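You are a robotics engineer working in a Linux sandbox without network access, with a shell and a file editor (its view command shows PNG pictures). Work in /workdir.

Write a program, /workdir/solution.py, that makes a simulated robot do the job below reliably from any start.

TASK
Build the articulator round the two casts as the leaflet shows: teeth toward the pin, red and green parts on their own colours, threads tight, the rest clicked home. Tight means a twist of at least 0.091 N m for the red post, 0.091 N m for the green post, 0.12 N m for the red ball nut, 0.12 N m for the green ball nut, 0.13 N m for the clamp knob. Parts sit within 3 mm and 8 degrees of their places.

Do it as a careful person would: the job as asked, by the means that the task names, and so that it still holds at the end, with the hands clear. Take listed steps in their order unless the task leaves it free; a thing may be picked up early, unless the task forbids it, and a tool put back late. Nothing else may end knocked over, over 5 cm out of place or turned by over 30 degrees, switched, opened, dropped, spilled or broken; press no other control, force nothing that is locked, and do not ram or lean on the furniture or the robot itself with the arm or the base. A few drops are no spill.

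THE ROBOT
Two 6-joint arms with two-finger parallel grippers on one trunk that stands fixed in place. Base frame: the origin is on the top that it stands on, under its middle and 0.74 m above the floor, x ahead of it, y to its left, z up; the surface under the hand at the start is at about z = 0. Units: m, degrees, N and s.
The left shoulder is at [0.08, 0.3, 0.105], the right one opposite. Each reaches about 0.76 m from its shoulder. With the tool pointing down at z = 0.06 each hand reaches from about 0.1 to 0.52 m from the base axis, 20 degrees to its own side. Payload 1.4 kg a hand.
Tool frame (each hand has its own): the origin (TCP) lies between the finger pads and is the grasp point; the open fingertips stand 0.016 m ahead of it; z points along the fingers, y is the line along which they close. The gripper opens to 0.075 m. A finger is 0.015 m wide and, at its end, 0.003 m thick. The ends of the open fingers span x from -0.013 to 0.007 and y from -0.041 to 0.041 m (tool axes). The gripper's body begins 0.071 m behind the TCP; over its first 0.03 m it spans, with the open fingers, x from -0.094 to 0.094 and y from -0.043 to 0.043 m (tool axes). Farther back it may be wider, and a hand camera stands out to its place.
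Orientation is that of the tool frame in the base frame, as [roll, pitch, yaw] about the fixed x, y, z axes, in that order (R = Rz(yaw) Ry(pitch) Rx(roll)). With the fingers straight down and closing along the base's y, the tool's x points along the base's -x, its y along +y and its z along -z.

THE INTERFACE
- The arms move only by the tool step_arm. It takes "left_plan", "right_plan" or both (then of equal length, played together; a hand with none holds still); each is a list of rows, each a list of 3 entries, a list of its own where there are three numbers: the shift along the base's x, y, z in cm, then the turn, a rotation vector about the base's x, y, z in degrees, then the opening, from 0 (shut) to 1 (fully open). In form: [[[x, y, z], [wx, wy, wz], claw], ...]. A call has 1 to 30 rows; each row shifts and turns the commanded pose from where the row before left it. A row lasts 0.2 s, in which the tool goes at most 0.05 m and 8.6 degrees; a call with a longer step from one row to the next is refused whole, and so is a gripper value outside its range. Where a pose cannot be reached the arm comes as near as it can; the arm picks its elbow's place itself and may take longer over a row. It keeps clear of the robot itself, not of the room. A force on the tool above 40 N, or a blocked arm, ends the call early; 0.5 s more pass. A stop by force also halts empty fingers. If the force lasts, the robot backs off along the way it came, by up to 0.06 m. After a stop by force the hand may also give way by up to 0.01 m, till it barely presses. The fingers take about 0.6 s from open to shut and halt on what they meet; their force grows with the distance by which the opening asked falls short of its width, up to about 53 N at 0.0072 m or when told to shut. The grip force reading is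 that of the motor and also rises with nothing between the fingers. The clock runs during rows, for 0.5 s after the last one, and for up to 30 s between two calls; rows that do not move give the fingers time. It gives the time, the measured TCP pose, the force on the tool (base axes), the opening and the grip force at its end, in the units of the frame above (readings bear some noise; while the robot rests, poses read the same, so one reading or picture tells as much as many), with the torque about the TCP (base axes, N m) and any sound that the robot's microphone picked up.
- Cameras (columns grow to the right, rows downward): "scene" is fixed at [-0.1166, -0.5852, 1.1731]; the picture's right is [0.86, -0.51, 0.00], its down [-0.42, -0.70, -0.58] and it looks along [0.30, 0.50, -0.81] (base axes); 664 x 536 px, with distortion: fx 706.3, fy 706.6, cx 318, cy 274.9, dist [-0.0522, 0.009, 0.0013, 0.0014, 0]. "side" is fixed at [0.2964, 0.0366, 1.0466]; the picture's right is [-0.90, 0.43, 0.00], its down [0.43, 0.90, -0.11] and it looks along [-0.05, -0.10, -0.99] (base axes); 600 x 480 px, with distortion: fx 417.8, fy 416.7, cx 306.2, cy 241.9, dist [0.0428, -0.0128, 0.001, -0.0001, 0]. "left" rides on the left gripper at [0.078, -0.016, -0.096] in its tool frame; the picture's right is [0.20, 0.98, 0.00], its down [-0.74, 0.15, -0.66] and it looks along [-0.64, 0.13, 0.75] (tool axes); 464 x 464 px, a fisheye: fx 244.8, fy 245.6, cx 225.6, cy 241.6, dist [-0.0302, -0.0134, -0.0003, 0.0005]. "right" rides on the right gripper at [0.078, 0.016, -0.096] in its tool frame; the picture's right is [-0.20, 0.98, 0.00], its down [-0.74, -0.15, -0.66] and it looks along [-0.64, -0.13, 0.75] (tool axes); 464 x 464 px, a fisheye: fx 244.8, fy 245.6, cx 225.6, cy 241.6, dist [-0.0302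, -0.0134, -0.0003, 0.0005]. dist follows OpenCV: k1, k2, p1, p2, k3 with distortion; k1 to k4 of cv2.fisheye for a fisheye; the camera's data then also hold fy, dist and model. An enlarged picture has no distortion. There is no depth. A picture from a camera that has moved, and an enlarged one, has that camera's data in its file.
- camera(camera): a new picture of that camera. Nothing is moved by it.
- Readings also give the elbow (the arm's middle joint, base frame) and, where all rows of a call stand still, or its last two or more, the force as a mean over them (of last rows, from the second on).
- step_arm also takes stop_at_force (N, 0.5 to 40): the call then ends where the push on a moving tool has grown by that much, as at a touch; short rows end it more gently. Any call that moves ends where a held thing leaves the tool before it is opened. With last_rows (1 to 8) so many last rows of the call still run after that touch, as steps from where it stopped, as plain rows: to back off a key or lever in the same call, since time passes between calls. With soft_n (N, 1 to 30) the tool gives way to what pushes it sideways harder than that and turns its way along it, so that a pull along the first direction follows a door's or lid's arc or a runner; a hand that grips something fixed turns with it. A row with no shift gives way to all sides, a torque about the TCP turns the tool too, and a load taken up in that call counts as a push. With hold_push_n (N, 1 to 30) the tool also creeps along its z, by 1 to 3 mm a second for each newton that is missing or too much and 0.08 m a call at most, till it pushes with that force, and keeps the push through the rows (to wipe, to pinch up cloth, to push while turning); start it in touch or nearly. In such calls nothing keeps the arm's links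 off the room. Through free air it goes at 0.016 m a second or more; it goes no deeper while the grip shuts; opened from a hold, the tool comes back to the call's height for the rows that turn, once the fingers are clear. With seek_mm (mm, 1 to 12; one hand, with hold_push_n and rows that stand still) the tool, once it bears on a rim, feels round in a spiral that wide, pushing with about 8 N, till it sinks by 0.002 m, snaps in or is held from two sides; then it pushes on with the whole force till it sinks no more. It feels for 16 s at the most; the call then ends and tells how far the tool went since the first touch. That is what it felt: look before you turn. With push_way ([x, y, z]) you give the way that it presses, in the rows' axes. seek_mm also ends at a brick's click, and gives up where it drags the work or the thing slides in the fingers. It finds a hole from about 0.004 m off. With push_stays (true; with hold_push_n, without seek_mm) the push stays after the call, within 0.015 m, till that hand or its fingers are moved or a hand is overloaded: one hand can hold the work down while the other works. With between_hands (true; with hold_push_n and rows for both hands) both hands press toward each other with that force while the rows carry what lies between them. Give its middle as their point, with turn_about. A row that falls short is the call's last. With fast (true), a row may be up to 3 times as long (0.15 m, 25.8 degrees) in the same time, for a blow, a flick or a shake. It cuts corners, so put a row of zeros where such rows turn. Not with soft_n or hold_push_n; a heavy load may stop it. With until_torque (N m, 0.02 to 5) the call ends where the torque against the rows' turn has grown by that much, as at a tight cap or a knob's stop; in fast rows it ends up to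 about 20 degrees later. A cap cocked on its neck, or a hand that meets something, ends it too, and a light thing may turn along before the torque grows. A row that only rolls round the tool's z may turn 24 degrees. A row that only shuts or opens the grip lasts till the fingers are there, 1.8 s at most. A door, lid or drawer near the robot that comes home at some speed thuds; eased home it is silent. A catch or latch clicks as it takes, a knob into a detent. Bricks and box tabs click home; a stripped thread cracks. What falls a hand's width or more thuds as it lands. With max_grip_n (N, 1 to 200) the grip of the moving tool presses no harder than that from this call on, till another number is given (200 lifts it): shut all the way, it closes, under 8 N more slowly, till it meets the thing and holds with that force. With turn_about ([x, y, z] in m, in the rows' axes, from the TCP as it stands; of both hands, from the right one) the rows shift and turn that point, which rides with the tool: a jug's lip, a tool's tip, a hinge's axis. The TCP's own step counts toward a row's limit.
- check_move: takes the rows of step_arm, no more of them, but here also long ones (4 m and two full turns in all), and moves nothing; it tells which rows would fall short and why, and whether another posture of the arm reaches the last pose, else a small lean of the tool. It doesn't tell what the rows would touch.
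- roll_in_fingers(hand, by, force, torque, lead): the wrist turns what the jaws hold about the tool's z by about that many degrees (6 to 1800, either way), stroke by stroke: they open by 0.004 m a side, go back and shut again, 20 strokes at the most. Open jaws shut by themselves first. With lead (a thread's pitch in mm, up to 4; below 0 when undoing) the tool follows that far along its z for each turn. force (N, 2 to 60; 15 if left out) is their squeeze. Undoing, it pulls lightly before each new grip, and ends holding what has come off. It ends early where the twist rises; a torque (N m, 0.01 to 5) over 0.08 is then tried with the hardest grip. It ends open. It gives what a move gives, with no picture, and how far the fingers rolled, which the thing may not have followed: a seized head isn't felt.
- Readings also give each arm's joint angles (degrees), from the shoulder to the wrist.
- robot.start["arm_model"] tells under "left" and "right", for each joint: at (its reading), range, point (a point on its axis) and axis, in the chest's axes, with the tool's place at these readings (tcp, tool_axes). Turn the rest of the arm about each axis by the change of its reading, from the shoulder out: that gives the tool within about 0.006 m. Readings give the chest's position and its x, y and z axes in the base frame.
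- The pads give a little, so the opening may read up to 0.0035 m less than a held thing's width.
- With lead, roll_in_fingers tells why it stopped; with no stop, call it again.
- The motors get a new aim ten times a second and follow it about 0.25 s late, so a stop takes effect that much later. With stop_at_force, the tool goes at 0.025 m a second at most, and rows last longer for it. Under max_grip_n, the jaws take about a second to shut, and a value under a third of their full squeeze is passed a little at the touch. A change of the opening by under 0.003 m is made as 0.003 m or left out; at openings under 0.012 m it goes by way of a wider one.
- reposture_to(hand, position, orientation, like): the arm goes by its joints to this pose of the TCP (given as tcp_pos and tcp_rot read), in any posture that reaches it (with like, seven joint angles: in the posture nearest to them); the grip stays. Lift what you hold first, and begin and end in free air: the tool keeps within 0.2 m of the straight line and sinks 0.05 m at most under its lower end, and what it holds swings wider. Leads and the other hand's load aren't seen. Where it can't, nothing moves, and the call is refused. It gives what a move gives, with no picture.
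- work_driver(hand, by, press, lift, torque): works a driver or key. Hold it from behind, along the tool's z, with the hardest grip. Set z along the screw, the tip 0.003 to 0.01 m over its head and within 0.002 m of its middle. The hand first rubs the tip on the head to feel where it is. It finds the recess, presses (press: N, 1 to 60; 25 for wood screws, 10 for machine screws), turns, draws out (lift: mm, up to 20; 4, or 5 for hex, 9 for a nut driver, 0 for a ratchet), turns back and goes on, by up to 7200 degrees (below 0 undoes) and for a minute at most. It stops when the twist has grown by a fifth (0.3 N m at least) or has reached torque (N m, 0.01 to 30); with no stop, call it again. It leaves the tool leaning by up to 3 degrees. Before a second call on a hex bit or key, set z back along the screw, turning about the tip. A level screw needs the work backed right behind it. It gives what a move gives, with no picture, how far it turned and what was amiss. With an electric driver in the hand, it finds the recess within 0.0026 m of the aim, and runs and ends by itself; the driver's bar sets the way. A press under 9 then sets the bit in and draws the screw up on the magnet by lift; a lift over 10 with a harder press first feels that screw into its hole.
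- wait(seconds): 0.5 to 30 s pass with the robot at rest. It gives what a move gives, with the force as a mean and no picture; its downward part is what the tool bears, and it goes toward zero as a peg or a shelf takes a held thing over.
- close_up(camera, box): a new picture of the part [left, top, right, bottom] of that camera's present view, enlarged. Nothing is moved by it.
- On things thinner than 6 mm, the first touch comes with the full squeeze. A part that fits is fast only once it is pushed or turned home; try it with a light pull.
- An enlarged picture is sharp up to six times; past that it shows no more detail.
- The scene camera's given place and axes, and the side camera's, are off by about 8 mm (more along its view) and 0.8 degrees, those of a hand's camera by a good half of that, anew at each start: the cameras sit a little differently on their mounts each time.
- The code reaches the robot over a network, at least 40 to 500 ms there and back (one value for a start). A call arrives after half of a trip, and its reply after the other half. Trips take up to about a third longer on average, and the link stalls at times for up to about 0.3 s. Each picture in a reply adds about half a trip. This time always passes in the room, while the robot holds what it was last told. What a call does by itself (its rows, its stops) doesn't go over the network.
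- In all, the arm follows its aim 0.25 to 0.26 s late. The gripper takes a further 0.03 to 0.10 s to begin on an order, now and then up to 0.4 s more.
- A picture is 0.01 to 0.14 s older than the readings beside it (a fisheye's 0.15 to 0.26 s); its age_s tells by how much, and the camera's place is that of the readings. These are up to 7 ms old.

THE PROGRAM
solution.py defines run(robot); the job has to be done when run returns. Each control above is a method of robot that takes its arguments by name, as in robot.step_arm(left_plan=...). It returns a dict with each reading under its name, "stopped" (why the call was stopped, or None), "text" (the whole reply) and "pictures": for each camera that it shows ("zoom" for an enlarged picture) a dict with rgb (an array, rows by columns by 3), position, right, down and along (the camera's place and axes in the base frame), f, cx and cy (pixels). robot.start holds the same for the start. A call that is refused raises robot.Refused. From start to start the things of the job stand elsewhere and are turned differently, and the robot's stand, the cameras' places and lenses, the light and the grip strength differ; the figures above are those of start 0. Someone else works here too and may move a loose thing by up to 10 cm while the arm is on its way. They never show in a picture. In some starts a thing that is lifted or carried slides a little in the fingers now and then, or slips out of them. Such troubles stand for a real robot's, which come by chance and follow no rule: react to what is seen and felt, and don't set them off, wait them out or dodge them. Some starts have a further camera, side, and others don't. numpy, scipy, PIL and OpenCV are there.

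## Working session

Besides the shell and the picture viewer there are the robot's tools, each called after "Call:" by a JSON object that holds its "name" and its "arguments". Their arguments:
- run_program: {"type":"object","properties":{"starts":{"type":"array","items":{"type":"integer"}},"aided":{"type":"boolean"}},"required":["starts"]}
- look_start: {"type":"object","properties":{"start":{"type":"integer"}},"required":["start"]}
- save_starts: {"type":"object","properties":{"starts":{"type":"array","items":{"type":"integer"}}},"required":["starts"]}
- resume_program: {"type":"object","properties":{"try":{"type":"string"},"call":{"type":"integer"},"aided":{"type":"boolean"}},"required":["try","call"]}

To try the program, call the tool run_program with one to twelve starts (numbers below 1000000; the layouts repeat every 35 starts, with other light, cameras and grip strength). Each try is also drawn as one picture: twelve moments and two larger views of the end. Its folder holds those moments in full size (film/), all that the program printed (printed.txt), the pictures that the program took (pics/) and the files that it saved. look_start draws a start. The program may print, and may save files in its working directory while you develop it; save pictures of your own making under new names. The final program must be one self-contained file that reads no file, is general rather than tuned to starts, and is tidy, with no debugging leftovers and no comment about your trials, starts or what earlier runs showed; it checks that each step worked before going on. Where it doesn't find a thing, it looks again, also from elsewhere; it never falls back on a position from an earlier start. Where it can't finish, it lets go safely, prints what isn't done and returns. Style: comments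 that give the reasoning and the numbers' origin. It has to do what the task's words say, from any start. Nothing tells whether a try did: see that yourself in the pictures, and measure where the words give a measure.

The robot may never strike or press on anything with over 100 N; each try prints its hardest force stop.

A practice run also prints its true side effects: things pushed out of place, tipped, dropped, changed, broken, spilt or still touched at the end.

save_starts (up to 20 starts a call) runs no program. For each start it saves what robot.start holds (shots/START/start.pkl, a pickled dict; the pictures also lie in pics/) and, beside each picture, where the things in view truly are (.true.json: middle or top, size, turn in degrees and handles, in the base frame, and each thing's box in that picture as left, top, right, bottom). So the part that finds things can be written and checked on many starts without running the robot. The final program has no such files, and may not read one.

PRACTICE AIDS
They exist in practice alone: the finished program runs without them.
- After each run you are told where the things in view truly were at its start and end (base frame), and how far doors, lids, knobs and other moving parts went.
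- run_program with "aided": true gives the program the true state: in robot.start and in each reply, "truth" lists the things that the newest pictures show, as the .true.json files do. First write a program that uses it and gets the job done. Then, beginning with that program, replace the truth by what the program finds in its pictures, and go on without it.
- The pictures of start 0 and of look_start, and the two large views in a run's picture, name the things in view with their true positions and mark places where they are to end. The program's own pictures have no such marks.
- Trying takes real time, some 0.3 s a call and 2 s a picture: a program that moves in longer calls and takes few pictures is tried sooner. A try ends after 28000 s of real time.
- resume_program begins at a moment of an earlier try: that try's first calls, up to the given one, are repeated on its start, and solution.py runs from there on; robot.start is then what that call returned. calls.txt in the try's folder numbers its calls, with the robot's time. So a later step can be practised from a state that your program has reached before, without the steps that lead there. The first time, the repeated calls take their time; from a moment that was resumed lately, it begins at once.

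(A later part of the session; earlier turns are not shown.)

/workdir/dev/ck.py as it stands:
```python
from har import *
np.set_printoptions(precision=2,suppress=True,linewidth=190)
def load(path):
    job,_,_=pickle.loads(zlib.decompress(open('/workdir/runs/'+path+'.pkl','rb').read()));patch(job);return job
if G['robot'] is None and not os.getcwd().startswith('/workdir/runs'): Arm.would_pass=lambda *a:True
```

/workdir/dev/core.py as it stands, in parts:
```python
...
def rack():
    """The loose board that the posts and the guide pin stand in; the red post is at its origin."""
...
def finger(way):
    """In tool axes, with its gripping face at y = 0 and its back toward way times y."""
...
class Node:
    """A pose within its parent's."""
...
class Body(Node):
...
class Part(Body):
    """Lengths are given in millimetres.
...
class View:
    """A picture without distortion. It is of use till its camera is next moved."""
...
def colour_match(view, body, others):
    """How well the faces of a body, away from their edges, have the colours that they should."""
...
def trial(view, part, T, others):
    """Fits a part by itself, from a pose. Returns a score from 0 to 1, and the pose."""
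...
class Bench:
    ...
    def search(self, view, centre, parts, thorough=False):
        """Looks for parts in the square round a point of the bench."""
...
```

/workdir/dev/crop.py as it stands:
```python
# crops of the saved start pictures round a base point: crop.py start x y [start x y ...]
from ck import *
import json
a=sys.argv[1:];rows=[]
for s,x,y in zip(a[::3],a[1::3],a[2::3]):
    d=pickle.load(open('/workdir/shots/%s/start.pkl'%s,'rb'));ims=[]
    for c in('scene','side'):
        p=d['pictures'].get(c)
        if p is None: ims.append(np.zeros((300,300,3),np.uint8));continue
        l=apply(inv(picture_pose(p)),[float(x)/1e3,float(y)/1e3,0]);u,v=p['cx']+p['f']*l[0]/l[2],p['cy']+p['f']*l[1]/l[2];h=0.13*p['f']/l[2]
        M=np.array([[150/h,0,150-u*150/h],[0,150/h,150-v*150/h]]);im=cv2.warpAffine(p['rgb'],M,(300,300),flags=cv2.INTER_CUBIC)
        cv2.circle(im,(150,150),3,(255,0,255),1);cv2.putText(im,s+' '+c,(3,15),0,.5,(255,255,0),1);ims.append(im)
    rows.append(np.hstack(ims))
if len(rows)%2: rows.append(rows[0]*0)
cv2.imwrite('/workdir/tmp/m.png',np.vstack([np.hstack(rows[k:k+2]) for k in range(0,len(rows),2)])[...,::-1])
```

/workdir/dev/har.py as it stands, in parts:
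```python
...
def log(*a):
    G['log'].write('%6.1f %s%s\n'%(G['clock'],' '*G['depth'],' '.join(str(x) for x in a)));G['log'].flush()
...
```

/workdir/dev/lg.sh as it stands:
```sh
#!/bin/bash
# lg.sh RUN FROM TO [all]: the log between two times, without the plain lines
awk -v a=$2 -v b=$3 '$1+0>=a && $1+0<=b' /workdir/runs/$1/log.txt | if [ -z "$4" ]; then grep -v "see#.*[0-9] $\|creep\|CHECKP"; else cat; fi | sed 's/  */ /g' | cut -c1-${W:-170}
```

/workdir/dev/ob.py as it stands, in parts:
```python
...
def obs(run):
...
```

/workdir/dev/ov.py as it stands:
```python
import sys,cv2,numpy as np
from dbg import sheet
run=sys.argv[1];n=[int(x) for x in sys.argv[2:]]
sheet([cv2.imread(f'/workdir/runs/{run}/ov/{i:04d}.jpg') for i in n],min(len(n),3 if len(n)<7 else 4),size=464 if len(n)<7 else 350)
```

```bash
cd /workdir; W=150 dev/lg.sh 037_start67 1690 1850 all | grep -v creep | head -70;  W=150 dev/lg.sh 037_start58 1810 1860;  W=150 dev/lg.sh 037_start54 1905 2010
```

```text
1692.2 see#274 ri lower frame 0.70 su0.5 d[-0.2 0.2 -0.7] 0.2 
1692.2 see_articulator = right True yaw -91.7
1692.2 tighten = turned 2211
1692.2 TRUE green ball nut rel [50.0 57.0 98.0] yaw -46 tilt 0 z [86.0 111.0] frame [301.0 -270.0] -90.0
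1692.2 CHECKPOINT 06 call 1046 cpu 96
1692.2 ===== black plate
1692.2 plan black plate left final=False tilt 16>15 take[0.0 -0.0 4.0] q[-77 30 96 52 16 -99]>[-65 42 75 69 14 -64] 4.3s
1712.3 travel = left p[68.6 -110.4 52.0] F[0.5 -0.3 3.8] Mz-0.10 w75.0
1712.3 see#275 le black plate 0.72 su0.9 d[-5.2 0.8 -0.7] 1.1 
1712.3 pick black plate
1716.7 see#276 le black plate 0.73 su0.4 d[0.8 0.6 0.2] 0.2 
1720.6 see#277 le black plate 0.73 su0.7 d[1.8 -0.1 0.5] 0.2 
1720.6 close_in = J2 0.60 rest [-0.3 0.7 -0.0] tilt 0.7 p[65.8 -113.2 23.7] F[-0.5 -0.5 -0.4] Mz0.04 w75.0
1726.9 see#278 le black plate 0.77 su0.4 d[0.9 -0.9 0.7] 0.7 
1726.9 set_down black plate
1730.3 >> stopped in row 8 (left hand): the held thing left the tool; the commanded pose is now the measured one
1730.3 follow = p[160.2 -94.0 53.8] F[0.1 0.0 -0.2] Mz0.00 w0.0
1731.7 SETBACK black plate, attempt 1: the black plate is not in the fingers
1731.7 clear_hands 
1741.8 find black plate
1747.8 travel = right p[132.7 -141.5 244.0] F[3.0 2.3 4.0] Mz-0.06 w32.5
1747.8 see#279 ri upper frame 0.70 su1.1 d[-0.4 4.2 1.8] 0.7 
1747.8 see#280 ri upper frame 0.75 su0.1 d[0.0 0.1 -0.0] 0.1 
1747.8 see#281 ri lower cast 0.64 su0.2 d[0.3 -0.0 -0.0] 0.3 
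1747.8 admit right black plate 0.83 at [153.8 -100.5 6.6]
1747.8 see#282 ri black plate 0.87 su0.3 d[-0.0 -0.0 0.0] 0.2 
1747.8 plan black plate right final=True tilt 8>7 take[0.0 -0.0 4.0] q[ 72 10 120 57 3 -24]>[ 21 -14 139 52 7 -113] 0.6s
1752.8 travel = right p[147.7 -99.2 42.6] F[1.8 0.3 2.6] Mz-0.08 w75.0
1752.8 see#283 ri black plate 0.69 su0.7 d[-2.4 -1.6 0.5] 0.4 
1752.8 pick black plate
1755.4 see#284 ri black plate 0.40 su2.8 d[4.9 -0.4 0.5] 0.4 
1757.3 see#285 ri black plate 0.51 su1.6 d[2.6 -1.5 0.2] 0.5 
1763.5 see#286 ri black plate 0.56 su0.9 d[0.9 -0.7 0.1] 0.5 
1769.8 see#287 ri black plate 0.57 su1.0 d[0.5 -0.4 0.2] 0.5 
1776.0 see#288 ri black plate 0.59 su1.0 d[0.2 -0.2 0.2] 0.4 
1776.0 close_in = J2 0.16 rest [-0.1 -0.6 0.2] tilt 0.9 p[154.4 -99.2 20.5] F[-0.5 -4.1 3.4] Mz-0.03 w75.0
1783.1 >> stopped in row 6 (right hand): the held thing left the tool; the commanded pose is now the measured one
1783.1 follow = p[151.3 -104.0 51.2] F[-0.4 0.5 0.3] Mz0.01 w0.0
1784.7 SETBACK black plate, attempt 2: the black plate is not in the fingers
1784.7 clear_hands 
1793.6 find black plate
1799.6 travel = right p[135.8 -146.1 249.8] F[2.6 2.2 4.8] Mz-0.06 w75.0
1799.6 see#289 ri upper frame 0.71 su0.3 d[-0.5 1.1 -0.6] 0.2 
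1799.6 see#290 ri upper frame 0.75 su0.1 d[0.0 0.1 -0.0] 0.1 
1799.6 see#291 ri lower cast 0.66 su0.1 d[0.1 0.0 -0.0] 0.0 
1799.6 admit right black plate 0.83 at [153.1 -103.3 6.7]
1799.6 see#292 ri black plate 0.86 su0.4 d[-0.0 -0.1 0.0] 0.3 
1799.6 plan black plate right final=True tilt 30>30 take[0.0 -0.0 4.0] q[ 44 25 113 68 -17 33]>[-27 -23 155 38 -28 112] 0.7s
1805.5 travel = right p[161.1 -103.6 53.6] F[-1.1 0.5 2.0] Mz0.07 w75.0
1805.5 see#293 ri black plate 0.77 su1.7 d[-6.6 -2.7 0.2] 0.2 
1805.5 pick black plate
1809.8 see#294 ri black plate 0.72 su0.8 d[-0.5 -1.0 0.3] 0.5 
1813.7 see#295 ri black plate 0.73 su0.6 d[0.1 0.0 0.4] 0.4 
1820.0 see#296 ri black plate 0.74 su0.4 d[-0.4 -0.0 0.3] 0.2 
1820.0 close_in = J2 1.36 rest [-0.5 -0.3 0.4] tilt 1.1 p[158.4 -102.9 21.6] F[-0.4 0.5 -1.5] Mz-0.01 w75.0
1829.9 see#297 ri black plate 0.81 su0.5 d[-1.4 1.3 0.3] 0.8 
1829.9 mate black plate
1836.5 travel = right p[279.7 -287.9 64.7] F[4.1 -1.0 2.3] Mz0.06 w63.8
1836.5 see#298 ri black plate 0.76 su0.8 d[-0.2 -0.5 0.7] 1.6 
1836.5 see#299 ri lower frame 0.71 su0.6 d[-0.8 2.1 -0.6] 0.3 
1836.5 see_articulator = right True yaw -91.2
1812.8 sink = p[366.4 312.4 17.9] F[-2.9 -0.4 1.6] Mz0.00 w39.5
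1816.2 plan upper frame left final=True tilt 1>1 take[0.0 15.0 0.8] q[ 10 13 115 52 -1 -80]>[-45 0 106 74 0 46] 0.1s
1822.9 travel = left p[368.9 311.2 55.5] F[1.2 -0.6 3.8] Mz-0.15 w49.5
1822.9 pick upper frame
1825.1 close_in = J2 0.90 rest [0.4 0.6 -0.1] tilt 0.7 p[369.3 310.5 21.9] F[-1.0 -0.5 3.2] Mz-0.12 w49.5
1831.8 >> stopped in row 6 (left hand): the held thing left the tool; the commanded pose is now the measured one
1831.8 follow = p[368.7 309.9 58.1] F[0.1 -0.5 -1.5] Mz-0.01 w0.0
1832.9 SETBACK upper frame, attempt 1: the upper frame is not in the fingers
1832.9 clear_hands 
1838.9 find upper frame
1842.9 travel = left p[307.1 315.5 275.5] F[3.8 2.0 4.2] Mz0.11 w49.6
1842.9 admit left upper frame 0.69 at [371.7 326.4 10.2]
1842.9 plan upper frame left final=True tilt 0>1 take[-0.0 15.0 0.8] q[ 10 15 113 52 0 -79]>[-45 0 106 74 0 46] 0.1s
1847.7 travel = left p[373.0 310.0 52.7] F[-0.6 -0.9 2.4] Mz-0.09 w49.6
1847.7 pick upper frame
1856.7 close_in = J2 0.83 rest [0.4 0.4 -0.1] tilt 0.4 p[371.4 311.0 21.4] F[0.3 -0.5 -0.7] Mz-0.05 w49.6
1916.9 travel = left p[489.3 8.5 54.5] F[0.8 -0.8 3.0] Mz-0.09 w38.0
1916.9 see#326 le pin table 0.35 su1.9 d[-1.9 12.3 -2.6] 5.0 REJ
1916.9 SETBACK pin table, attempt 1: the pin table is not where it was
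1916.9 clear_hands 
1927.4 find pin table
1932.7 travel = left p[370.8 98.3 269.9] F[-5.4 4.8 -8.8] Mz-0.09 w38.0
1932.7 admit left pin table 0.42 at [498.9 121.3 11.2]
1932.7 admit scene pin table 0.58 at [492.0 4.7 11.9]
1932.7 admit scene pin table 0.62 at [536.3 -76.1 11.7]
1932.7 plan pin table NONE 0.0s
1932.7 give_way [532.9 -75.9 8.0]
1932.7 plan pin table right final=False tilt 41>8 take[-0.9 2.6 5.1] q[24 32 95 12 1 17]>[ 73 6 123 49 7 -108] 1.9s
1947.8 travel = right p[526.7 -76.6 57.4] F[0.6 0.7 3.5] Mz0.09 w38.0
1947.8 pick pin table
1954.5 see#336 ri pin table 0.32 su0.3 d[0.6 -0.6 0.4] 0.1 REJ
1957.7 see#337 ri pin table 0.33 su0.2 d[0.4 -0.2 0.4] 0.2 REJ
1957.7 close_in = J2 1.46 rest [-0.0 -0.1 -0.1] tilt 1.9 p[530.4 -81.4 35.3] F[-1.8 0.4 -0.9] Mz0.02 w38.0
1965.3 SETBACK pin table, attempt 2: the pin table is not in the fingers
1965.3 clear_hands 
1977.0 find pin table
1982.1 travel = right p[395.2 -142.9 268.6] F[-5.1 -4.5 -6.7] Mz0.07 w38.0
1982.1 see#343 si upper frame - su0.0 d[0.0 0.0 0.0] 0.0 REJ
1982.1 see#344 si upper frame - su0.0 d[0.0 0.0 0.0] 0.0 REJ
1984.9 travel = right p[394.5 -145.5 270.0] F[3.4 0.6 0.8] Mz0.10 w38.0
1984.9 see#350 si upper frame - su0.0 d[0.0 0.0 0.0] 0.0 REJ
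1984.9 see#351 si upper frame - su0.0 d[0.0 0.0 0.0] 0.0 REJ
1988.4 travel = right p[326.6 -122.5 283.3] F[5.4 1.8 6.9] Mz0.03 w38.0
1988.4 admit right pin table 0.35 at [469.6 -37.4 24.5]
1988.4 see#357 sc pin table 0.25 su1.3 d[-3.0 -0.8 -1.7] 2.7 REJ
1988.4 admit scene pin table 0.61 at [276.7 -86.4 5.0]
1988.4 plan pin table right final=True tilt 0>0 take[0.0 0.0 1.4] q[ 53 9 120 51 0 -104]>[ 24 -18 141 57 0 -44] 0.7s
1995.5 travel = right p[276.0 -86.9 52.3] F[0.7 -0.4 3.0] Mz-0.09 w38.0
1995.5 pick pin table
2003.1 close_in = J2 0.81 rest [-0.5 -0.5 -0.0] tilt 0.8 p[276.6 -83.8 21.6] F[1.3 0.8 0.0] Mz-0.01 w38.0
2008.2 mate pin table
```

```bash
cd /workdir; grep -n "pin table" runs/037_start54/log.txt | head -30 | cut -c1-140; cd dev; python3 ov.py 037_start54 326 331 333 335 336 337; cp ../tmp/m.png ../tmp/m2.png; python3 crop.py 19 500 -30 19 277 -86
```

```text
2:  11.1 admit side pin table 0.62 at [272.0 -73.7 5.0]
3:  11.1 admit side pin table 0.74 at [273.4 -75.0 8.6]
23:  11.1 admit scene pin table 0.60 at [270.4 -87.0 5.0]
24:  11.1 admit scene pin table 0.64 at [484.3 15.3 11.9]
26: 148.4 SURVEY off [4.4 -0.6 0.4] rack 0.68; lower frame 0.65; upper frame 0.76; cross bar 0.81; lower cast 0.58; upper cast 0.67; orange 
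722:1896.8 ===== pin table
723:1896.8  plan pin table left final=False tilt 37>8 take[-0.1 1.5 5.3] q[-38  39  81  29 -22 -31]>[-76  19 106  53  -7 104] 2.2s
725:1916.9  see#326 le pin table 0.35 su1.9 d[-1.9 12.3 -2.6] 5.0 REJ
726:1916.9 SETBACK pin table, attempt 1: the pin table is not where it was
728:1927.4  find pin table
732:1932.7   admit left pin table 0.42 at [498.9 121.3 11.2]
733:1932.7    see#329 le pin table 0.56 su0.1 d[0.0 -0.2 -0.2] 0.9 
736:1932.7   admit scene pin table 0.58 at [492.0 4.7 11.9]
737:1932.7    see#332 sc pin table 0.77 su0.1 d[-0.2 1.6 -0.1] 1.1 
738:1932.7   admit scene pin table 0.62 at [536.3 -76.1 11.7]
739:1932.7    see#333 sc pin table 0.67 su0.0 d[-0.0 0.1 -0.1] 0.2 
740:1932.7  plan pin table NONE 0.0s
742:1932.7  plan pin table right final=False tilt 41>8 take[-0.9 2.6 5.1] q[24 32 95 12  1 17]>[  73    6  123   49    7 -108] 1.9s
744:1947.8  see#334 ri pin table 0.39 su1.2 d[0.4 -9.5 -4.6] 0.7 
745:1947.8  pick pin table
746:1951.4    see#335 ri pin table 0.40 su1.2 d[-2.4 3.3 -2.5] 0.5 
748:1954.5    see#336 ri pin table 0.32 su0.3 d[0.6 -0.6 0.4] 0.1 REJ
750:1957.7    see#337 ri pin table 0.33 su0.2 d[0.4 -0.2 0.4] 0.2 REJ
753:1965.3 SETBACK pin table, attempt 2: the pin table is not in the fingers
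755:1977.0  find pin table
775:1988.4   admit right pin table 0.35 at [469.6 -37.4 24.5]
776:1988.4    see#354 ri pin table 0.58 su0.1 d[-0.3 0.9 0.3] 0.6 
779:1988.4   see#357 sc pin table 0.25 su1.3 d[-3.0 -0.8 -1.7] 2.7 REJ
781:1988.4   admit scene pin table 0.61 at [276.7 -86.4 5.0]
782:1988.4    see#359 sc pin table 0.77 su0.1 d[-0.0 0.0 0.0] 0.1 
```

View /workdir/tmp/m2.png

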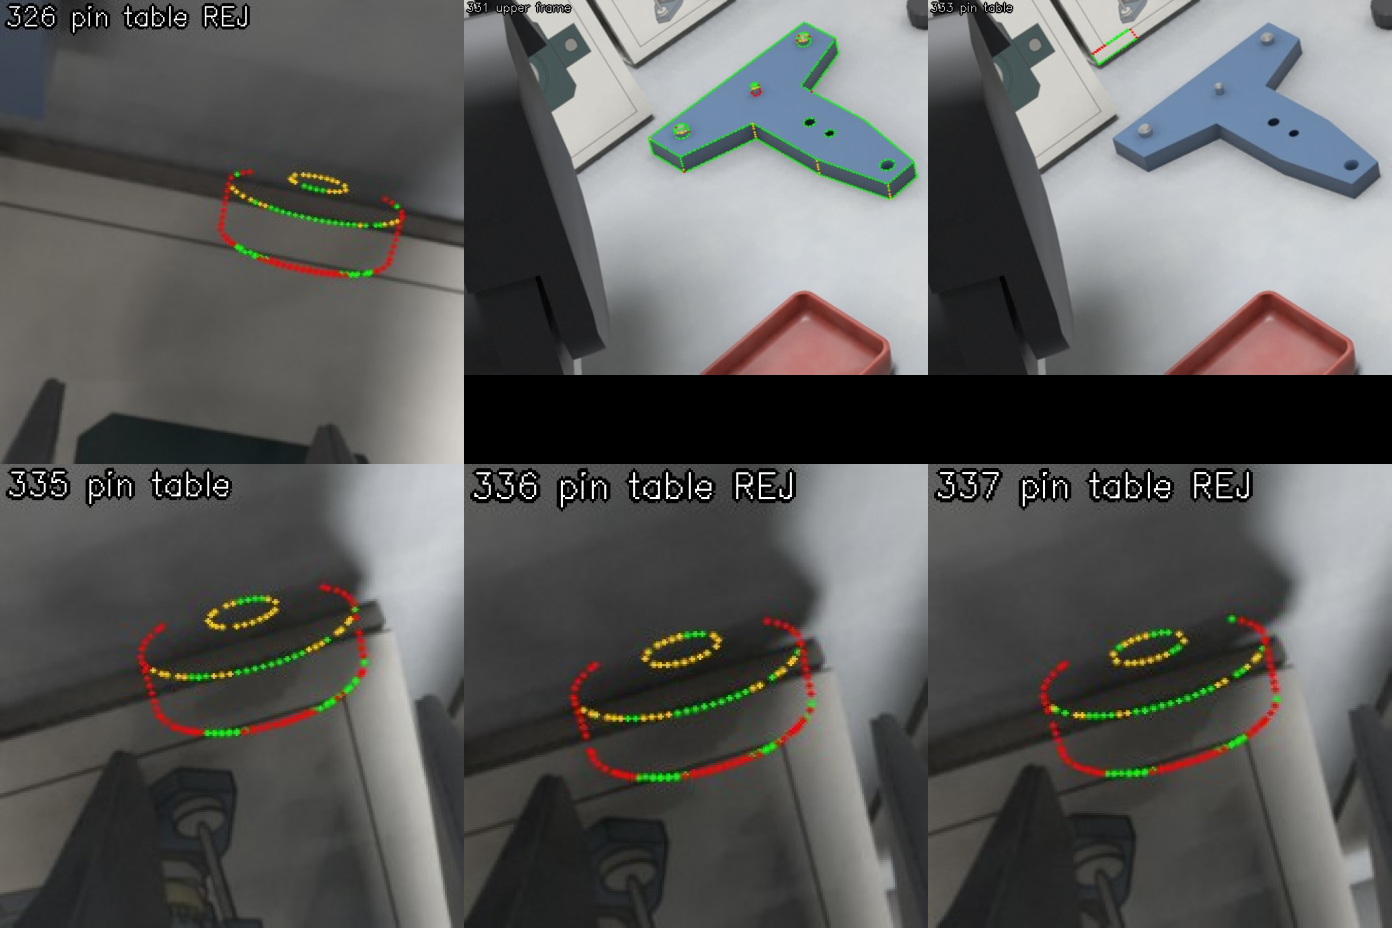

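View /workdir/tmp/m.png

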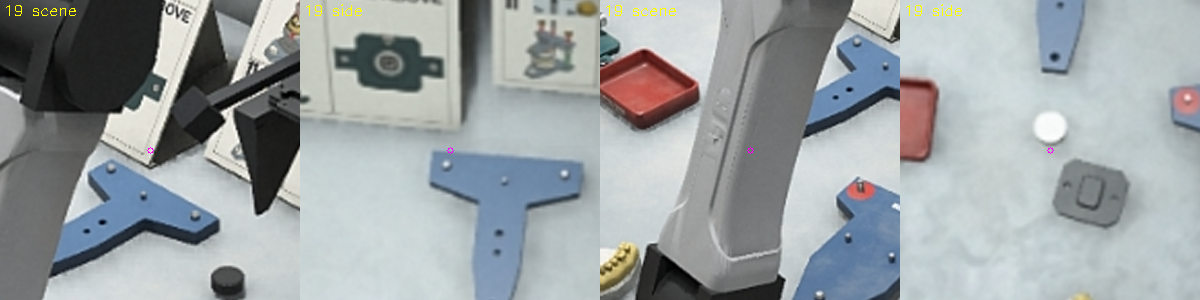

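```bash
cd /workdir; cat dev/ob.py; cat src/62_room.py
```

```text
import pickle,json,glob,numpy as np
def obs(run):
    run='/workdir/runs/'+run;f=open(run+'/obs.pkl','rb');o=[]
    calls=[int(l.split()[0]) for l in open(run+'/calls.txt') if 'close_up' in l]
    pics=sorted(glob.glob(run+'/pics/*_zoom.png'),key=lambda p:int(p.split('/')[-1].split('_')[0]))
    m=dict(zip(calls[::-1],pics[::-1]))
    while True:
        try:x=pickle.load(f)
        except EOFError: return o
        o.append(dict(zip('n call cam neutral T group before others focal centre blockers'.split(),x),pic=m.get(x[1])))


# ======================================================================================
# What else is on the bench. Nothing is known of it but that it is not bare bench: wherever a camera
# sees bare bench, the line of sight is empty, and the rest of the room counts as taken.
# ======================================================================================

BENCH_EDGE = -0.05                                      # the bench begins just behind the arms' plates
TALLEST = 0.16                                          # of the other tools on it, by the scene pictures


def wide_parts(mask, area):
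    """The faces of things are smooth too, but they are small and their edges cut them off."""
    mask = cv2.morphologyEx(mask, cv2.MORPH_OPEN, np.ones((3, 3)))
    _, labels, stats, _ = cv2.connectedComponentsWithStats(mask, connectivity=4)
    return mask * (stats[labels, cv2.CC_STAT_AREA] > area)


class Room:
    CELL, LEVEL, TOP = 4 * MM, 8 * MM, 0.4
    LOW, HIGH = np.array([-0.2, -0.95]), np.array([0.9, 0.95])

    def __init__(self):
        self.shape = tuple(((self.HIGH - self.LOW) / self.CELL).round().astype(int))
        self.grid = (np.dstack(np.indices(self.shape)) + 0.5) * self.CELL + self.LOW
        self.levels = np.arange(0, self.TOP, self.LEVEL)
        self.glimpses, self.heights, self.taken, self.field = [], np.zeros(self.shape), np.zeros(self.shape, bool), None
        self.yields = np.zeros(self.shape, np.uint8)    # how often each cell has been made to give way
        self.foot = np.full(self.shape[1], np.inf)      # of the leaflets: its x for each cell along y

    def cells(self, points):
        return (points[..., :2] - self.LOW) / self.CELL - 0.5

    def glimpse(self, camera, rgb, blockers):
        """Keeps the smooth grey pixels of a whole picture, till the cameras are calibrated."""
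        image = cv2.GaussianBlur(rgb.astype(np.float32) / np.float32(camera.neutral), (0, 0), 1.0)
        grey = image.mean(2)
        slope = cv2.magnitude(cv2.Sobel(image, -1, 1, 0), cv2.Sobel(image, -1, 0, 1)).max(2) / 8 / (grey + 25)
        bare = (slope < 0.02) & (np.ptp(image, axis=2) < 0.16 * (grey + 15)) & (grey > 0.2 * np.percentile(grey, 80))
        reading = camera.wrist and camera.wrist.reading
        self.glimpses.append((camera, reading, bare.astype(np.uint8), blockers))

    def bare_ground(self, glimpse, bodies):
        """The eye of a glimpse, the cells in its view, and those where it saw bench or a known body."""
        camera, reading, bare, blockers = glimpse
        T = camera.mount.value
        if reading is not None:
            T = forward(camera.name, reading + camera.wrist.error(reading)) @ T
        eye = T[:3, 3]
        local = apply(inv(T), at_height(self.grid.reshape(-1, 2), 0)).reshape(*self.shape, 3)
        pixels = camera.pixels(local[..., :2] / np.maximum(local[..., 2:], 1e-3)).astype(np.float32)

        def shadow(points):
            return self.cells(eye + (points - eye) * eye[2] / np.maximum(eye[2] - points[:, 2:], 0.02))[:, ::-1]
        shown = (local[..., 2] > 0.3 * np.linalg.norm(local, axis=2)) & ((pixels > 0) & (pixels < camera.size)).all(2)
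        shown = shown.astype(np.uint8)
        for sphere in blockers[blockers[:, 2] + blockers[:, 3] < eye[2]]:
            rim = sphere[:3] + at_height(circle(sphere[3], 8), 0) @ swing(Z, unit(sphere[:3] - eye)).T
            cv2.fillConvexPoly(shown, cv2.convexHull(shadow(rim).round().astype(np.int32)), 0)
        seen = shown & (cv2.remap(bare, pixels, None, cv2.INTER_NEAREST) | silhouette(shadow, bodies, self.shape, 2))
        return eye, shown, wide_parts(seen, 0.02 / self.CELL ** 2)

    def carve(self, bodies):
        """Works out how high things may stand in each cell."""
        grounds = [self.bare_ground(glimpse, bodies) for glimpse in self.glimpses]
        shown, seen = (sum(ground[k].astype(float) for ground in grounds) for k in (1, 2))
        # The blank parts of a leaflet look like bench too, but in another place from each eye.
        x, y = np.moveaxis(self.grid, -1, 0)
        floor = wide_parts(np.uint8(seen >= np.maximum((0.3 + 0.22 * ramp(x, 0.36, 0.42)) * shown, 1)), 0.1 / self.CELL ** 2)
        votes = np.zeros((len(self.levels),) + self.shape, np.uint8)
        for eye, _, bare in grounds:
            for level, z in enumerate(self.levels[self.levels < 0.85 * eye[2]]):
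                scale = 1 - z / eye[2]
                shrinking = np.c_[scale * np.eye(2), (1 - scale) * self.cells(eye)[::-1]]
                votes[level] += cv2.warpAffine(bare & floor, shrinking, self.shape[::-1], flags=cv2.INTER_NEAREST)
        empty = votes >= 2
        heights = np.where(empty.any(0), self.levels[empty.argmax(0)], self.TOP)
        # No line of sight passes over the leaflets at the back, behind whose foot no bench shows for
        # 0.12 m. They lean away by 30 degrees or so, and are far wider than any gap in that foot.
        hidden = np.array([floor[row - 1] & ~floor[row:row + 30].any(0) for row in range(len(x))]) & (x > 0.37)
        self.foot = ndimage.grey_opening(np.where(hidden.any(0), x[hidden.argmax(0), 0], 0.6), 20)
        heights = np.where(x > self.foot - 0.01, np.maximum(2 * (x - self.foot - self.CELL), 0), np.minimum(heights, TALLEST))
        # Slivers are the shadows of known parts, and the robot's own stand has a shape of its own.
        self.taken = cv2.morphologyEx(np.uint8(heights > 0), cv2.MORPH_OPEN, np.ones((3, 3))) > 0
        stand = (x < 0) | (np.hypot(x, y) < 0.09) | (x < 0.125) & (np.abs(np.abs(y) - 0.3) < 0.125)
        self.heights = np.where(x < 0.125, np.minimum(heights, 0.03), heights) * (self.taken & ~stand)
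        self.forget(bodies)

    def on_leaflet(self, T):
        """What seems to lie there is only a picture of a part."""
        return T[0, 3] > 0.04 + np.interp(T[1, 3], self.grid[0, :, 1], self.foot)

    def outline(self, bodies, margin):
        return silhouette(lambda points: self.cells(points)[:, ::-1], bodies, self.shape, margin)

    def forget(self, parts):
        """Takes known parts and their shadows off the map, and works out the distances from the rest."""
        known = self.outline(parts, 1) & (self.heights < 0.07) | self.outline(parts, 3) & (self.heights < 0.02)
        self.heights[known], self.taken[known] = 0, False
        flat = np.array([cv2.distanceTransform((self.heights <= z).astype(np.uint8), cv2.DIST_L2, 5) for z in self.levels])
        squares = (np.minimum(flat, 25) * self.CELL) ** 2
        for level in range(len(flat) - 1, 0, -1):
            for drop in range(2, min(level, 12) + 1):
                np.minimum(squares[level], squares[level - drop] + ((drop - 1) * self.LEVEL) ** 2, out=squares[level])
            np.minimum(squares[level], squares[level - 1], out=squares[level])
        self.field = np.sqrt(squares).astype(np.float16)

    def give_way(self, point):
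        """Blur and shadows make things seem up to 20 mm bigger, and a cluster of low ones seems tall.
        This takes 8 mm off those near a point, and off the tall ones."""
        near = (np.linalg.norm(self.grid - point[:2], axis=2) < 0.2) & (self.yields < 3)
        self.yields += near
        self.heights[near] = ndimage.grey_erosion(self.heights, 5)[near]
        self.heights[(self.heights > 0.85 * TALLEST) & (self.grid[..., 0] < self.foot)] -= self.LEVEL
        self.forget([])

    def distance(self, points):
        if self.field is None:
            return points[..., 2]
        cells = self.cells(points).round().astype(int).clip(0, np.subtract(self.shape, 1))
        level = (points[..., 2] / self.LEVEL).round().astype(int).clip(0, len(self.field) - 1)
        return np.minimum(points[..., 2], self.field[level, cells[..., 0], cells[..., 1]])
```

```bash
cd /workdir; cat src/40_view.py
```

```text
# ======================================================================================
# Pictures, and fitting shapes to them by their edges.
# ======================================================================================

def ramp(value, low, high):
    return np.clip((value - low) / (high - low), 0, 1)


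def sample(image, u, v):
    """Bilinear samples of an image at two equally shaped 2-D arrays of pixel places."""
    return cv2.remap(image, u.astype(np.float32), v.astype(np.float32), cv2.INTER_LINEAR,
                     borderMode=cv2.BORDER_REPLICATE)


def neutral_colour(rgb):
    """The colour that this camera gives to grey: the bench fills most of a whole picture."""
    pixels = rgb.reshape(-1, 3)[::7].astype(float)
    pixels = pixels[pixels.mean(1) > np.percentile(pixels.mean(1), 55)]
    return np.median(pixels / pixels.mean(1, keepdims=True), 0)


def in_sight(eye, points, spheres):
    """Which points have none of the spheres between them and the eye."""
    sights, centres = points - eye, spheres[:, :3] - eye
    along = unit(sights) @ centres.T
    return ~(((centres ** 2).sum(1) - along ** 2 < spheres[:, 3] ** 2) & (along > 0)
             & (along < np.linalg.norm(sights, axis=1)[:, None])).any(1)


class View:
    """A picture without distortion. It is of use till its camera is next moved."""

    def __init__(self, rgb, focal, centre, camera, neutral, blur=0.7):
        self.focal, self.centre, self.camera = focal, np.asarray(centre, float), camera
        self.size = np.array(rgb.shape[1::-1])
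        self.image = cv2.GaussianBlur(rgb.astype(np.float32), (0, 0), blur) / np.float32(neutral)
        self.maps, self.valid, self.blockers = {}, None, np.zeros((0, 4))

    @property
    def T(self):
        return self.camera.T

    def project(self, points):
        local = apply(inv(self.T), points)
        return self.centre + self.focal * local[..., :2] / np.maximum(local[..., 2:], 1e-3)

    def rays(self, pixels):
        """Directions through pixels, scaled to unit depth."""
        flat = (np.asarray(pixels) - self.centre) / self.focal
        return np.concatenate([flat, np.ones_like(flat[..., :1])], -1) @ self.T[:3, :3].T

    def on_level(self, pixels, z):
        rays, eye = self.rays(pixels), self.T[:3, 3]
        return eye + rays * ((z - eye[2]) / np.minimum(rays[..., 2:], -1e-6))

    def shows(self, pixels, border=3):
        return ((pixels >= border) & (pixels < self.size - 1 - border)).all(-1)

    def unblocked(self, points):
        return in_sight(self.T[:3, 3], points, self.blockers)

    def likeness(self, colour):
        """How well each pixel suits a colour class, from 0 to 1."""
        if "hsv" not in self.maps:
            hue, saturation, value = cv2.split(cv2.cvtColor(self.image, cv2.COLOR_RGB2HSV))
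            # Grain gives dark pixels a false colour, so their saturation counts for less.
            self.maps["hsv"] = hue, saturation * value / (value + 10), value
        if colour not in self.maps:
            hue, saturation, value = self.maps["hsv"]
            if colour in PAINTS:
                middle, width, least = PAINTS[colour]
                off = np.abs((hue - middle + 180) % 360 - 180)
                like = ramp(off, 1.5 * width, 0.8 * width) * ramp(saturation, 0.7 * least, 1.3 * least)
            elif colour == BLACK:                       # it may shine nearly as bright as the bench
                like = ramp(saturation, 0.34, 0.18) * ramp(value / np.percentile(value[::4, ::4], 80), 1.0, 0.65)
            elif colour in (WHITE, STEEL):              # the thin shadow beside a part is much darker
                like = ramp(saturation, 0.34, 0.18) * ramp(value / (cv2.blur(value, (31, 31)) + 1), 0.33, 0.55)
            else:
                like = np.ones_like(hue)
            self.maps[colour] = like.astype(np.float32)
        return self.maps[colour]

    def shade(self):
        """Brightness against that of the bench nearby."""
        if "shade" not in self.maps:
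            self.likeness(ANY)
            _, saturation, value = self.maps["hsv"]
            coarse, grey = value[::8, ::8], saturation[::8, ::8] < 0.15
            level = np.median(coarse[grey]) if grey.any() else 128.0
            local = ndimage.median_filter(np.where(grey & (coarse > 0.45 * level), coarse, level), 15)
            self.maps["shade"] = value / (cv2.resize(local.astype(np.float32), value.shape[::-1]) + 1)
        return self.maps["shade"]

    def face_likeness(self, colour):
        """As likeness(), but stricter on black and white: it is for the middle of a face."""
        if colour == BLACK:
            return self.likeness(colour) * ramp(self.shade(), 0.9, 0.7)
        if colour == WHITE:
            return self.likeness(colour) * ramp(self.shade(), 0.6, 0.95)
        return self.likeness(colour)

    def plain_edges(self):
        """The pixels of edges that have no paint beside them."""
        if "plain" not in self.maps:
            grey = cv2.GaussianBlur(self.image.mean(2), (0, 0), 1.0)
            slope = cv2.magnitude(cv2.Sobel(grey, -1, 1, 0), cv2.Sobel(grey, -1, 0, 1)) / 4 / (grey + 30)
            self.maps["plain"] = ramp(slope, 0.04, 0.08) * cv2.erode(self.likeness(STEEL) + self.likeness(BLACK),
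                                                                     np.ones((5, 5))).clip(0, 1)
        return self.maps["plain"]

    def steps(self, colour, lone, shrink):
        """For a coarse search: 16 maps, one for each direction, of how well a place suits an edge that
        has the colour in that direction and, if lone, not in the other. They are shrunk by a factor."""
        def shrunk(image):
            return cv2.resize(image, None, fx=1 / shrink, fy=1 / shrink, interpolation=cv2.INTER_AREA)
        if ("slopes", shrink) not in self.maps:
            image = shrunk(self.image)
            du, dv = (cv2.Sobel(image, -1, 1 - k, k) / 4 / (image.mean(2, keepdims=True) + 30) for k in (0, 1))
            uu, uv, vv = (du * du).sum(2), (du * dv).sum(2), (dv * dv).sum(2)
            squares = [c * c * uu + 2 * c * s * uv + s * s * vv for c, s in circle(1, 16)[:8].tolist()]
            self.maps["slopes", shrink] = [square / (square + 0.09 ** 2) * ramp(square / (uu + vv + 1e-9), 0.6, 0.9)
                                           for square in squares]
        if (colour, lone, shrink) not in self.maps:
            like, maps = shrunk(self.likeness(colour)), []
            for k, (c, s) in enumerate(circle(1.6, 16)):
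                ahead, behind = (cv2.warpAffine(like, np.array([[1, 0, -g * c], [0, 1, -g * s]]), like.shape[::-1])
                                 for g in (1, -1))
                suits = self.maps["slopes", shrink][k % 8] * (0.15 + 0.85 * ahead)
                if lone and colour in PAINTS:
                    suits *= 1 - 0.7 * behind
                maps.append(cv2.GaussianBlur(cv2.dilate(suits, np.ones((3, 3))), (3, 3), 0.8))
            self.maps[colour, lone, shrink] = (np.array(maps) * 255).astype(np.uint8)
        return self.maps[colour, lone, shrink]


def first_hit(bodies, eye, rays):
    """Depth, colour class and body number of what each ray meets first."""
    depth = np.full(len(rays), np.inf)
    colour, number = np.full(len(rays), NONE), np.full(len(rays), -1)
    directions = unit(rays)
    for n, body in enumerate(bodies):
        T, shape = body.T, body.shape
        middle = apply(T, shape.middle) - eye
        near = np.flatnonzero(middle @ middle - (directions @ middle) ** 2 < shape.radius ** 2)
        if len(near):
            t, piece = shape.cast((eye - T[:3, 3]) @ T[:3, :3], rays[near] @ T[:3, :3])
            nearer = t < depth[near]
            which = near[nearer]
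            depth[which], colour[which], number[which] = t[nearer], shape.colours[piece[nearer]], n
    return depth, colour, number


class Edges:
    """Samples, a few pixels apart, of the edges of one body that a view should show."""

    BESIDE = 2.5                                        # px: past the blur of an edge

    def __init__(self, view, body, bodies, spacing=5.0, everywhere=False, blocked=True):
        self.view, self.body, self.swell = view, body, 0.0
        T, camera = body.T, view.T
        eye = camera[:3, 3]
        points, tangents = body.shape.outline((eye - T[:3, 3]) @ T[:3, :3])
        world = apply(T, points)
        pixels = view.project(world)
        along = view.project(world + tangents @ T[:3, :3].T * EDGE_STEP * MM) - pixels
        length = np.linalg.norm(along, axis=1)
        depth = (world - eye) @ camera[:3, 2]
        self.scale = view.focal / max(depth.mean(), 0.05)           # pixels to the metre
        keep = np.diff(np.floor(np.cumsum(np.minimum(length, spacing)) / spacing), prepend=0) > 0
        keep = np.flatnonzero(keep & (view.shows(pixels) | everywhere) & (depth > 0.02))
        met = first_hit(bodies, eye, view.rays(pixels[keep]))[0]
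        keep = keep[(met > depth[keep] - 0.7 * MM) & (view.unblocked(world[keep]) if blocked else True)]
        self.points, self.pixels = points[keep], pixels[keep]
        self.normals = unit(along[keep][:, ::-1] * (1, -1))
        beside = np.r_[self.pixels - self.BESIDE * self.normals, self.pixels + self.BESIDE * self.normals]
        met, colour, number = (a.reshape(2, -1) for a in first_hit(bodies, eye, view.rays(beside)))
        self.colours = colour
        # Where only the shading changes, the light may well hide the edge.
        jump, own = np.diff(np.minimum(met, 9), axis=0)[0], 1.0 * (number == bodies.index(body))
        self.plain = (colour[0] != colour[1]) | (np.abs(jump) > 6 * MM)
        self.outward = np.where(own[0] != own[1], own[0] - own[1], np.sign(jump) * (np.abs(jump) > 3 * MM))
        self.due = np.where(self.plain, 1.0, 0.25).astype(np.float32)

    def slide(self, shifts, shrink):
        """How well the edges suit the picture when moved by each of the shifts (in shrunk pixels)."""
        painted = np.isin(self.colours, list(PAINTS)) * 2 + (self.colours > ANY)
        side = (painted[1] >= painted[0]).astype(int)
        colours, lone = np.maximum(self.colours[side, np.arange(len(side))], ANY), self.colours[0] != self.colours[1]
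        toward = self.normals * (2 * side - 1)[:, None]
        direction = np.round(np.arctan2(toward[:, 1], toward[:, 0]) * 8 / math.pi).astype(int) % 16
        places = np.round((self.pixels + 0.5) / shrink - 0.5).astype(int)
        total = np.zeros(len(shifts), np.float32)
        for colour, alone in set(zip(colours.tolist(), lone.tolist())):
            rows, maps = (colours == colour) & (lone == alone), self.view.steps(colour, alone, shrink)
            u, v = ((places[rows, k, None] + shifts[:, k]).clip(0, maps.shape[2 - k] - 1) for k in (0, 1))
            total += self.due[rows] @ maps[direction[rows, None], v, u]
        return total / (255 * max(self.due.sum(), 1))

    def measure(self, reach):
        """Keeps the three best steps in the picture along each normal, within reach pixels."""
        view, count = self.view, len(self.points)
        if not count:
            self.offsets = self.quality = np.zeros((0, 3))
            return
        steps = np.arange(-reach - 2, reach + 3)
        u, v = (self.pixels[:, k, None] + self.normals[:, k, None] * steps for k in (0, 1))
        du, dv = -1.5 * self.normals[:, 1:], 1.5 * self.normals[:, :1]
        before, profile, after = (sample(view.image, u + k * du, v + k * dv) for k in (-1, 0, 1))
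        sideways = np.linalg.norm(after - before, axis=2)[:, 1:-1] * 2 / 3
        profile = (before + profile + after) / 3
        slope = np.linalg.norm(profile[:, 2:] - profile[:, :-2], axis=2)
        contrast = slope / (profile[:, 1:-1].mean(2) + 30)
        quality = contrast ** 2 / (contrast ** 2 + 0.09 ** 2)       # grain alone gives about 0.03
        quality *= ramp(sideways / (slope + 1e-6), 1.0, 0.45)
        u, v = u[:, 1:-1], v[:, 1:-1]
        for side, sign in ((0, -1), (1, 1)):
            du, dv = (sign * self.BESIDE * self.normals[:, k, None] for k in (0, 1))
            own, other = self.colours[side], self.colours[1 - side]
            for colour in set(own.tolist()) - {NONE, ANY}:
                rows = own == colour
                # Seen at a glancing angle, as near an outline, paint shines grey; so look farther in too.
                near, *far = (sample(view.likeness(colour), (u + k * du)[rows], (v + k * dv)[rows])
                              for k in (1, 3, max(3, 2 * MM * self.scale / self.BESIDE)))
                quality[rows] *= 0.15 + 0.85 * np.maximum(near, 0.7 * np.maximum(*far))
                rows &= other == NONE
                if colour in PAINTS and rows.any():                 # an outline has that paint on one side only
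                    quality[rows] *= 1 - 0.7 * sample(view.likeness(colour), (u - du)[rows], (v - dv)[rows])
        left, here, right = slope[:, :-2], slope[:, 1:-1], slope[:, 2:]
        quality = quality[:, 1:-1] * ((here >= left) & (here > right))
        offsets = steps[2:-2] + 0.5 * (right - left) / np.maximum(2 * here - left - right, 1e-6)
        best = np.argsort(-quality * np.exp(-0.5 * (steps[2:-2] / reach) ** 2), 1)[:, :3]
        self.quality = np.take_along_axis(quality, best, 1)
        self.offsets = np.take_along_axis(offsets, best, 1).clip(-reach - 1, reach + 1)

    def misses(self, tolerance):
        """For the present poses: world points, their misses in pixels, and how far to trust these."""
        world = apply(self.body.T, self.points)
        moved = ((self.view.project(world) - self.pixels) * self.normals).sum(1)
        misses = self.offsets - moved[:, None]
        trust = self.quality / (1 + ((misses - self.swell) / tolerance) ** 2) ** 2
        best = trust.argmax(1)[:, None]
        return world, np.take_along_axis(misses, best, 1)[:, 0], np.take_along_axis(trust, best, 1)[:, 0]

    def support(self, tolerance=2.0):
        """How much of the edges that must show was found, and how much there is of them."""
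        return self.due @ self.misses(tolerance)[2], self.due.sum()

    def equations(self, tolerance):
        """Normal equations for a twist of the body against the camera."""
        world, miss, trust = self.misses(tolerance)
        camera = self.view.T
        local = apply(inv(camera), world)
        scale = self.view.focal / local[:, 2]
        across = (self.normals * local[:, :2]).sum(1) / local[:, 2]
        gradient = (np.c_[self.normals, -across] * scale[:, None]) @ camera[:3, :3].T
        # Blur and the shapes' own errors make a body seem some 0.3 mm fatter or longer than it is, which
        # must not be taken for its being nearer. These two unknowns are eliminated again at the end.
        spokes = world - world.mean(0)
        swelling = np.c_[self.outward * scale, (gradient * spokes).sum(1) / (spokes.std(0).max() + MM)] * 0.3 * MM
        rows = np.c_[gradient, np.cross(world, gradient), swelling]
        # Rounded corners and the shapes' own errors are alike all along an edge, so a sample counts as
        # good to a pixel or 0.25 mm at best, and no body for more than 60 samples.
        weight = trust * np.where(self.plain, 1, 0.6)
        weight /= max(1, weight.sum() / 60) * np.maximum(max(1, 0.5 * tolerance), 0.25 * MM * scale) ** 2
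        matrix, pull = (rows.T * weight) @ rows, (rows.T * weight) @ miss
        solver = np.linalg.inv(matrix[6:, 6:] + np.eye(2))
        self.swell = swelling @ (solver @ pull[6:]).clip(-1.5, 1.5)[:, None]
        return matrix[:6, :6] - matrix[:6, 6:] @ solver @ matrix[6:, :6], pull[:6] - matrix[:6, 6:] @ solver @ pull[6:]


def square_of(reach, step=1):
    line = np.arange(-(reach // step), reach // step + 1) * step
    return np.stack(np.meshgrid(line, line), -1).reshape(-1, 2)


def catch(belief, view, group, bodies):
    """Evidence of where in the picture a group of bodies is, from sliding their edges as far as the
    first of them is in doubt."""
    body, camera = group[0], view.T
    middle = apply(body.T, body.shape.middle)
    local = apply(inv(camera), middle)
    local[2] = max(local[2], 0.05)
    gradient = np.c_[np.eye(2), -local[:2] / local[2]] @ camera[:3, :3].T * view.focal / local[2]
    doubt = gradient @ belief.doubt(body, view.camera, middle)[:3, :3] @ gradient.T + np.eye(2)
    reach = 3.5 * math.sqrt(np.linalg.eigvalsh(doubt)[1])
    sets = [Edges(view, member, bodies, 8.0) for member in group] if reach > 9 else []
    count = sum(len(edges.points) for edges in sets)
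    if count < 8:
        return []
    shrink = int(np.clip(round(0.6 * MM * view.focal / local[2]), 2, 4))
    shifts = square_of(min(int(reach / shrink), 70))
    far = ((shifts @ np.linalg.inv(doubt)) * shifts).sum(1) * shrink ** 2
    shifts, far = shifts[far < 16], far[far < 16]
    scores = sum(edges.slide(shifts, shrink) * len(edges.points) for edges in sets) / count
    shift = shifts[np.argmax(scores - 0.004 * far)] * shrink
    rows = np.c_[gradient, np.cross(middle, gradient)] @ (belief.twists(body) - belief.twists(view.camera))
    return [(rows, np.eye(2) / shrink ** 2, shift / shrink ** 2)]


def fit(belief, view, group, others=(), reach=10, slide=True, rounds=1):
    """Proposes the belief that lays the edges of a group of bodies on those in a view; others only
    hide them. Returns for each how much of its edges was found, and how much of them should show."""
    bodies = list(group) + [body for body in others if body not in group]
    belief.propose(catch(belief, view, group, bodies) if slide else [])
    for reach in [reach] * rounds + [6] * (reach > 9) + [4, 3]:
        sets = [Edges(view, body, bodies, 5.0 if reach < 8 else 7.0) for body in group]
        for edges in sets:
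            edges.measure(reach)
        for tolerance in np.array([0.8, 0.55, 0.4, 0.4]) * reach:
            belief.propose([(belief.twists(edges.body) - belief.twists(view.camera), *edges.equations(tolerance))
                            for edges in sets if len(edges.points)])
    return np.array([edges.support() for edges in sets])
```

```bash
cd /workdir/dev; du -sh ../runs; df -h /workdir | tail -1; cat > ap.py <<'E'
# scores of the approach views
from ck import *
from ob import obs
import re,json
K={p.name:p for p in kit()};K['rack']=Part("rack", rack(), WOOD, (0, 0, 0))
def mkview(o):
    im=cv2.imread(o['pic'])[...,::-1].astype(np.float32);j=json.load(open(o['pic'][:-4]+'.json'));sh=o['focal']/j['f']
    if sh<.999: im=cv2.resize(im,None,fx=sh,fy=sh,interpolation=cv2.INTER_AREA)
    v=View(im,o['focal'],o['centre'],Node(o['T']),o['neutral']);v.blockers=o['blockers'];return v
def others(o):
    r=[];w=-1
    for n,T in o['others']:
        if n=='finger': r.append(Body(F[w],T));w=-w
        elif n in K: r.append(Body(K[n].shape,T))
    return r
F={w:finger(w) for w in(-1,1)}
if __name__=='__main__':
  for run in sys.argv[1:]:
    L=open('/workdir/runs/%s/log.txt'%run).read().split('\n');O={o['n']:o for o in obs(run)};out=[]
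    for a,b in zip(L,L[1:]):
        m=re.search(r'see#(\d+) (le|ri) (.*) (\d\.\d\d) su',a)
        if m and(' pick ' in b or 'not where' in b):
            o=O[int(m[1])]
            if not o['pic']: continue
            v=mkview(o);p=K[m[3]];T=o['group'][0][1];ot=others(o)
            s=trial(v,p,T,ot)[0];c=colour_match(v,Body(p.shape,T),ot)
            if s<.47 or 'not where' in b: out.append('%s#%s %s sh%s tr%.2f c%.2f'%('' if ' pick ' in b else 'LOST',m[1],m[3],m[4],s,c))
    print(run,' | '.join(out),flush=True)
E
python3 ap.py $(cd ../runs; ls -d 037_* 035_* 033_*)
```

```text
12G	../runs
/dev/vda        252G   15G   67G  18% /Traceback (most recent call last):
  File "/workdir/dev/ap.py", line 19, in <module>
    L=open('/workdir/runs/%s/log.txt'%run).read().split('\n');O={o['n']:o for o in obs(run)};out=[]
                                                                                   ~~~^^^^^
  File "/workdir/dev/ob.py", line 3, in obs
    run='/workdir/runs/'+run;f=open(run+'/obs.pkl','rb');o=[]
                               ~~~~^^^^^^^^^^^^^^^^^^^^^
FileNotFoundError: [Errno 2] No such file or directory: '/workdir/runs/033_start12/obs.pkl'
```

```bash
cd /workdir/dev; python3 ap.py $(cd ../runs; ls */obs.pkl | cut -d/ -f1 | grep "^03[2-7]") 2>&1 | cut -c1-600
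```

```text
032_start15 #56 green post sh0.51 tr0.44 c0.85 | #371 black plate sh0.79 tr0.11 c0.14 | #441 lower cast sh0.41 tr0.43 c1.00
032_start16 #207 green ball nut sh0.49 tr0.46 c1.00 | #278 black plate sh0.76 tr0.31 c0.42
032_start17 #267 black plate sh0.75 tr0.14 c0.20 | #347 lower cast sh0.47 tr0.42 c0.92 | #638 clamp knob sh0.52 tr0.22 c0.43
032_start18 #288 black plate sh0.68 tr0.46 c0.68 | #294 black plate sh0.76 tr0.41 c0.55 | #409 upper cast sh0.59 tr0.42 c0.74
032_start19 #60 green post sh0.54 tr0.46 c0.88
032_start21 #261 black plate sh0.80 tr0.16 c0.19 | #377 upper cast sh0.53 tr0.44 c0.83
032_start23 #1 black plate sh0.83 tr0.11 c0.14
032_start24 #64 green post sh0.55 tr0.47 c0.87
032_start25 #243 black plate sh0.84 tr0.10 c0.12 | LOST#753 guide pin sh0.06 tr0.00 c0.14
032_start26 #61 green post sh0.56 tr0.44 c0.82 | #225 green ball nut sh0.44 tr0.41 c0.97 | LOST#638 lower cast sh0.31 tr0.20 c0.68 | LOST#750 lower cast sh0.14 tr0.00 c0.68
032_start27 LOST#404 black plate sh0.19 tr0.00 c0.02
036_start42 
036_start51 
036_start54 
036_start58 
036_start59 
036_start60 
036_start61 
036_start62 
036_start65 
036_start67 
037_start42 LOST#109 cross bar sh0.05 tr0.00 c1.00 | #296 black plate sh0.81 tr0.12 c0.15 | #304 black plate sh0.82 tr0.00 c0.79 | #426 lower cast sh0.63 tr0.00 c0.94 | #498 upper cast sh0.61 tr0.00 c0.79 | #538 orange plate sh0.80 tr0.00 c0.84 | #628 guide pin sh0.73 tr0.00 c0.43 | #684 clamp knob sh0.69 tr0.08 c0.29 | #758 support pin sh0.83 tr0.00 c0.47 | #850 joint cap sh0.82 tr0.26 c0.93
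037_start51 LOST#150 red ball nut sh0.00 tr0.00 c0.27 | #294 black plate sh0.75 tr0.14 c0.18 | #410 upper cast sh0.49 tr0.40 c0.80 | LOST#685 guide pin sh0.04 tr0.00 c0.47 | LOST#1062 guide pin sh0.02 tr0.00 c0.62
037_start54 #289 black plate sh0.68 tr0.44 c0.65 | LOST#326 pin table sh0.35 tr0.28 c0.84 | #334 pin table sh0.39 tr0.31 c0.87
037_start58 
037_start59 #262 black plate sh0.76 tr0.25 c0.34 | #372 upper cast sh0.49 tr0.42 c0.80
037_start60 
037_start61 #58 green post sh0.56 tr0.44 c0.79 | LOST#152 red ball nut sh0.02 tr0.00 c0.44 | #156 red ball nut sh0.60 tr0.45 c0.94 | #265 black plate sh0.81 tr0.29 c0.37 | #394 upper cast sh0.39 tr0.34 c0.86
037_start62 #260 black plate sh0.74 tr0.28 c0.38 | LOST#392 upper cast sh0.32 tr0.48 c0.95 | #394 upper cast sh0.38 tr0.37 c0.79
037_start65 #232 black plate sh0.83 tr0.24 c0.29 | #241 black plate sh0.81 tr0.42 c0.51 | #557 guide pin sh0.72 tr0.46 c0.73 | #658 support pin sh0.37 tr0.27 c0.74 | LOST#682 support pin sh0.26 tr0.16 c0.65 | LOST#690 support pin sh0.21 tr0.00 c0.71 | LOST#698 support pin sh0.29 tr0.17 c0.59 | LOST#708 support pin sh0.19 tr0.00 c1.00
037_start67 #59 green post sh0.52 tr0.46 c0.91 | #275 black plate sh0.72 tr0.32 c0.43 | #283 black plate sh0.69 tr0.30 c0.47 | #293 black plate sh0.77 tr0.13 c0.17
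```

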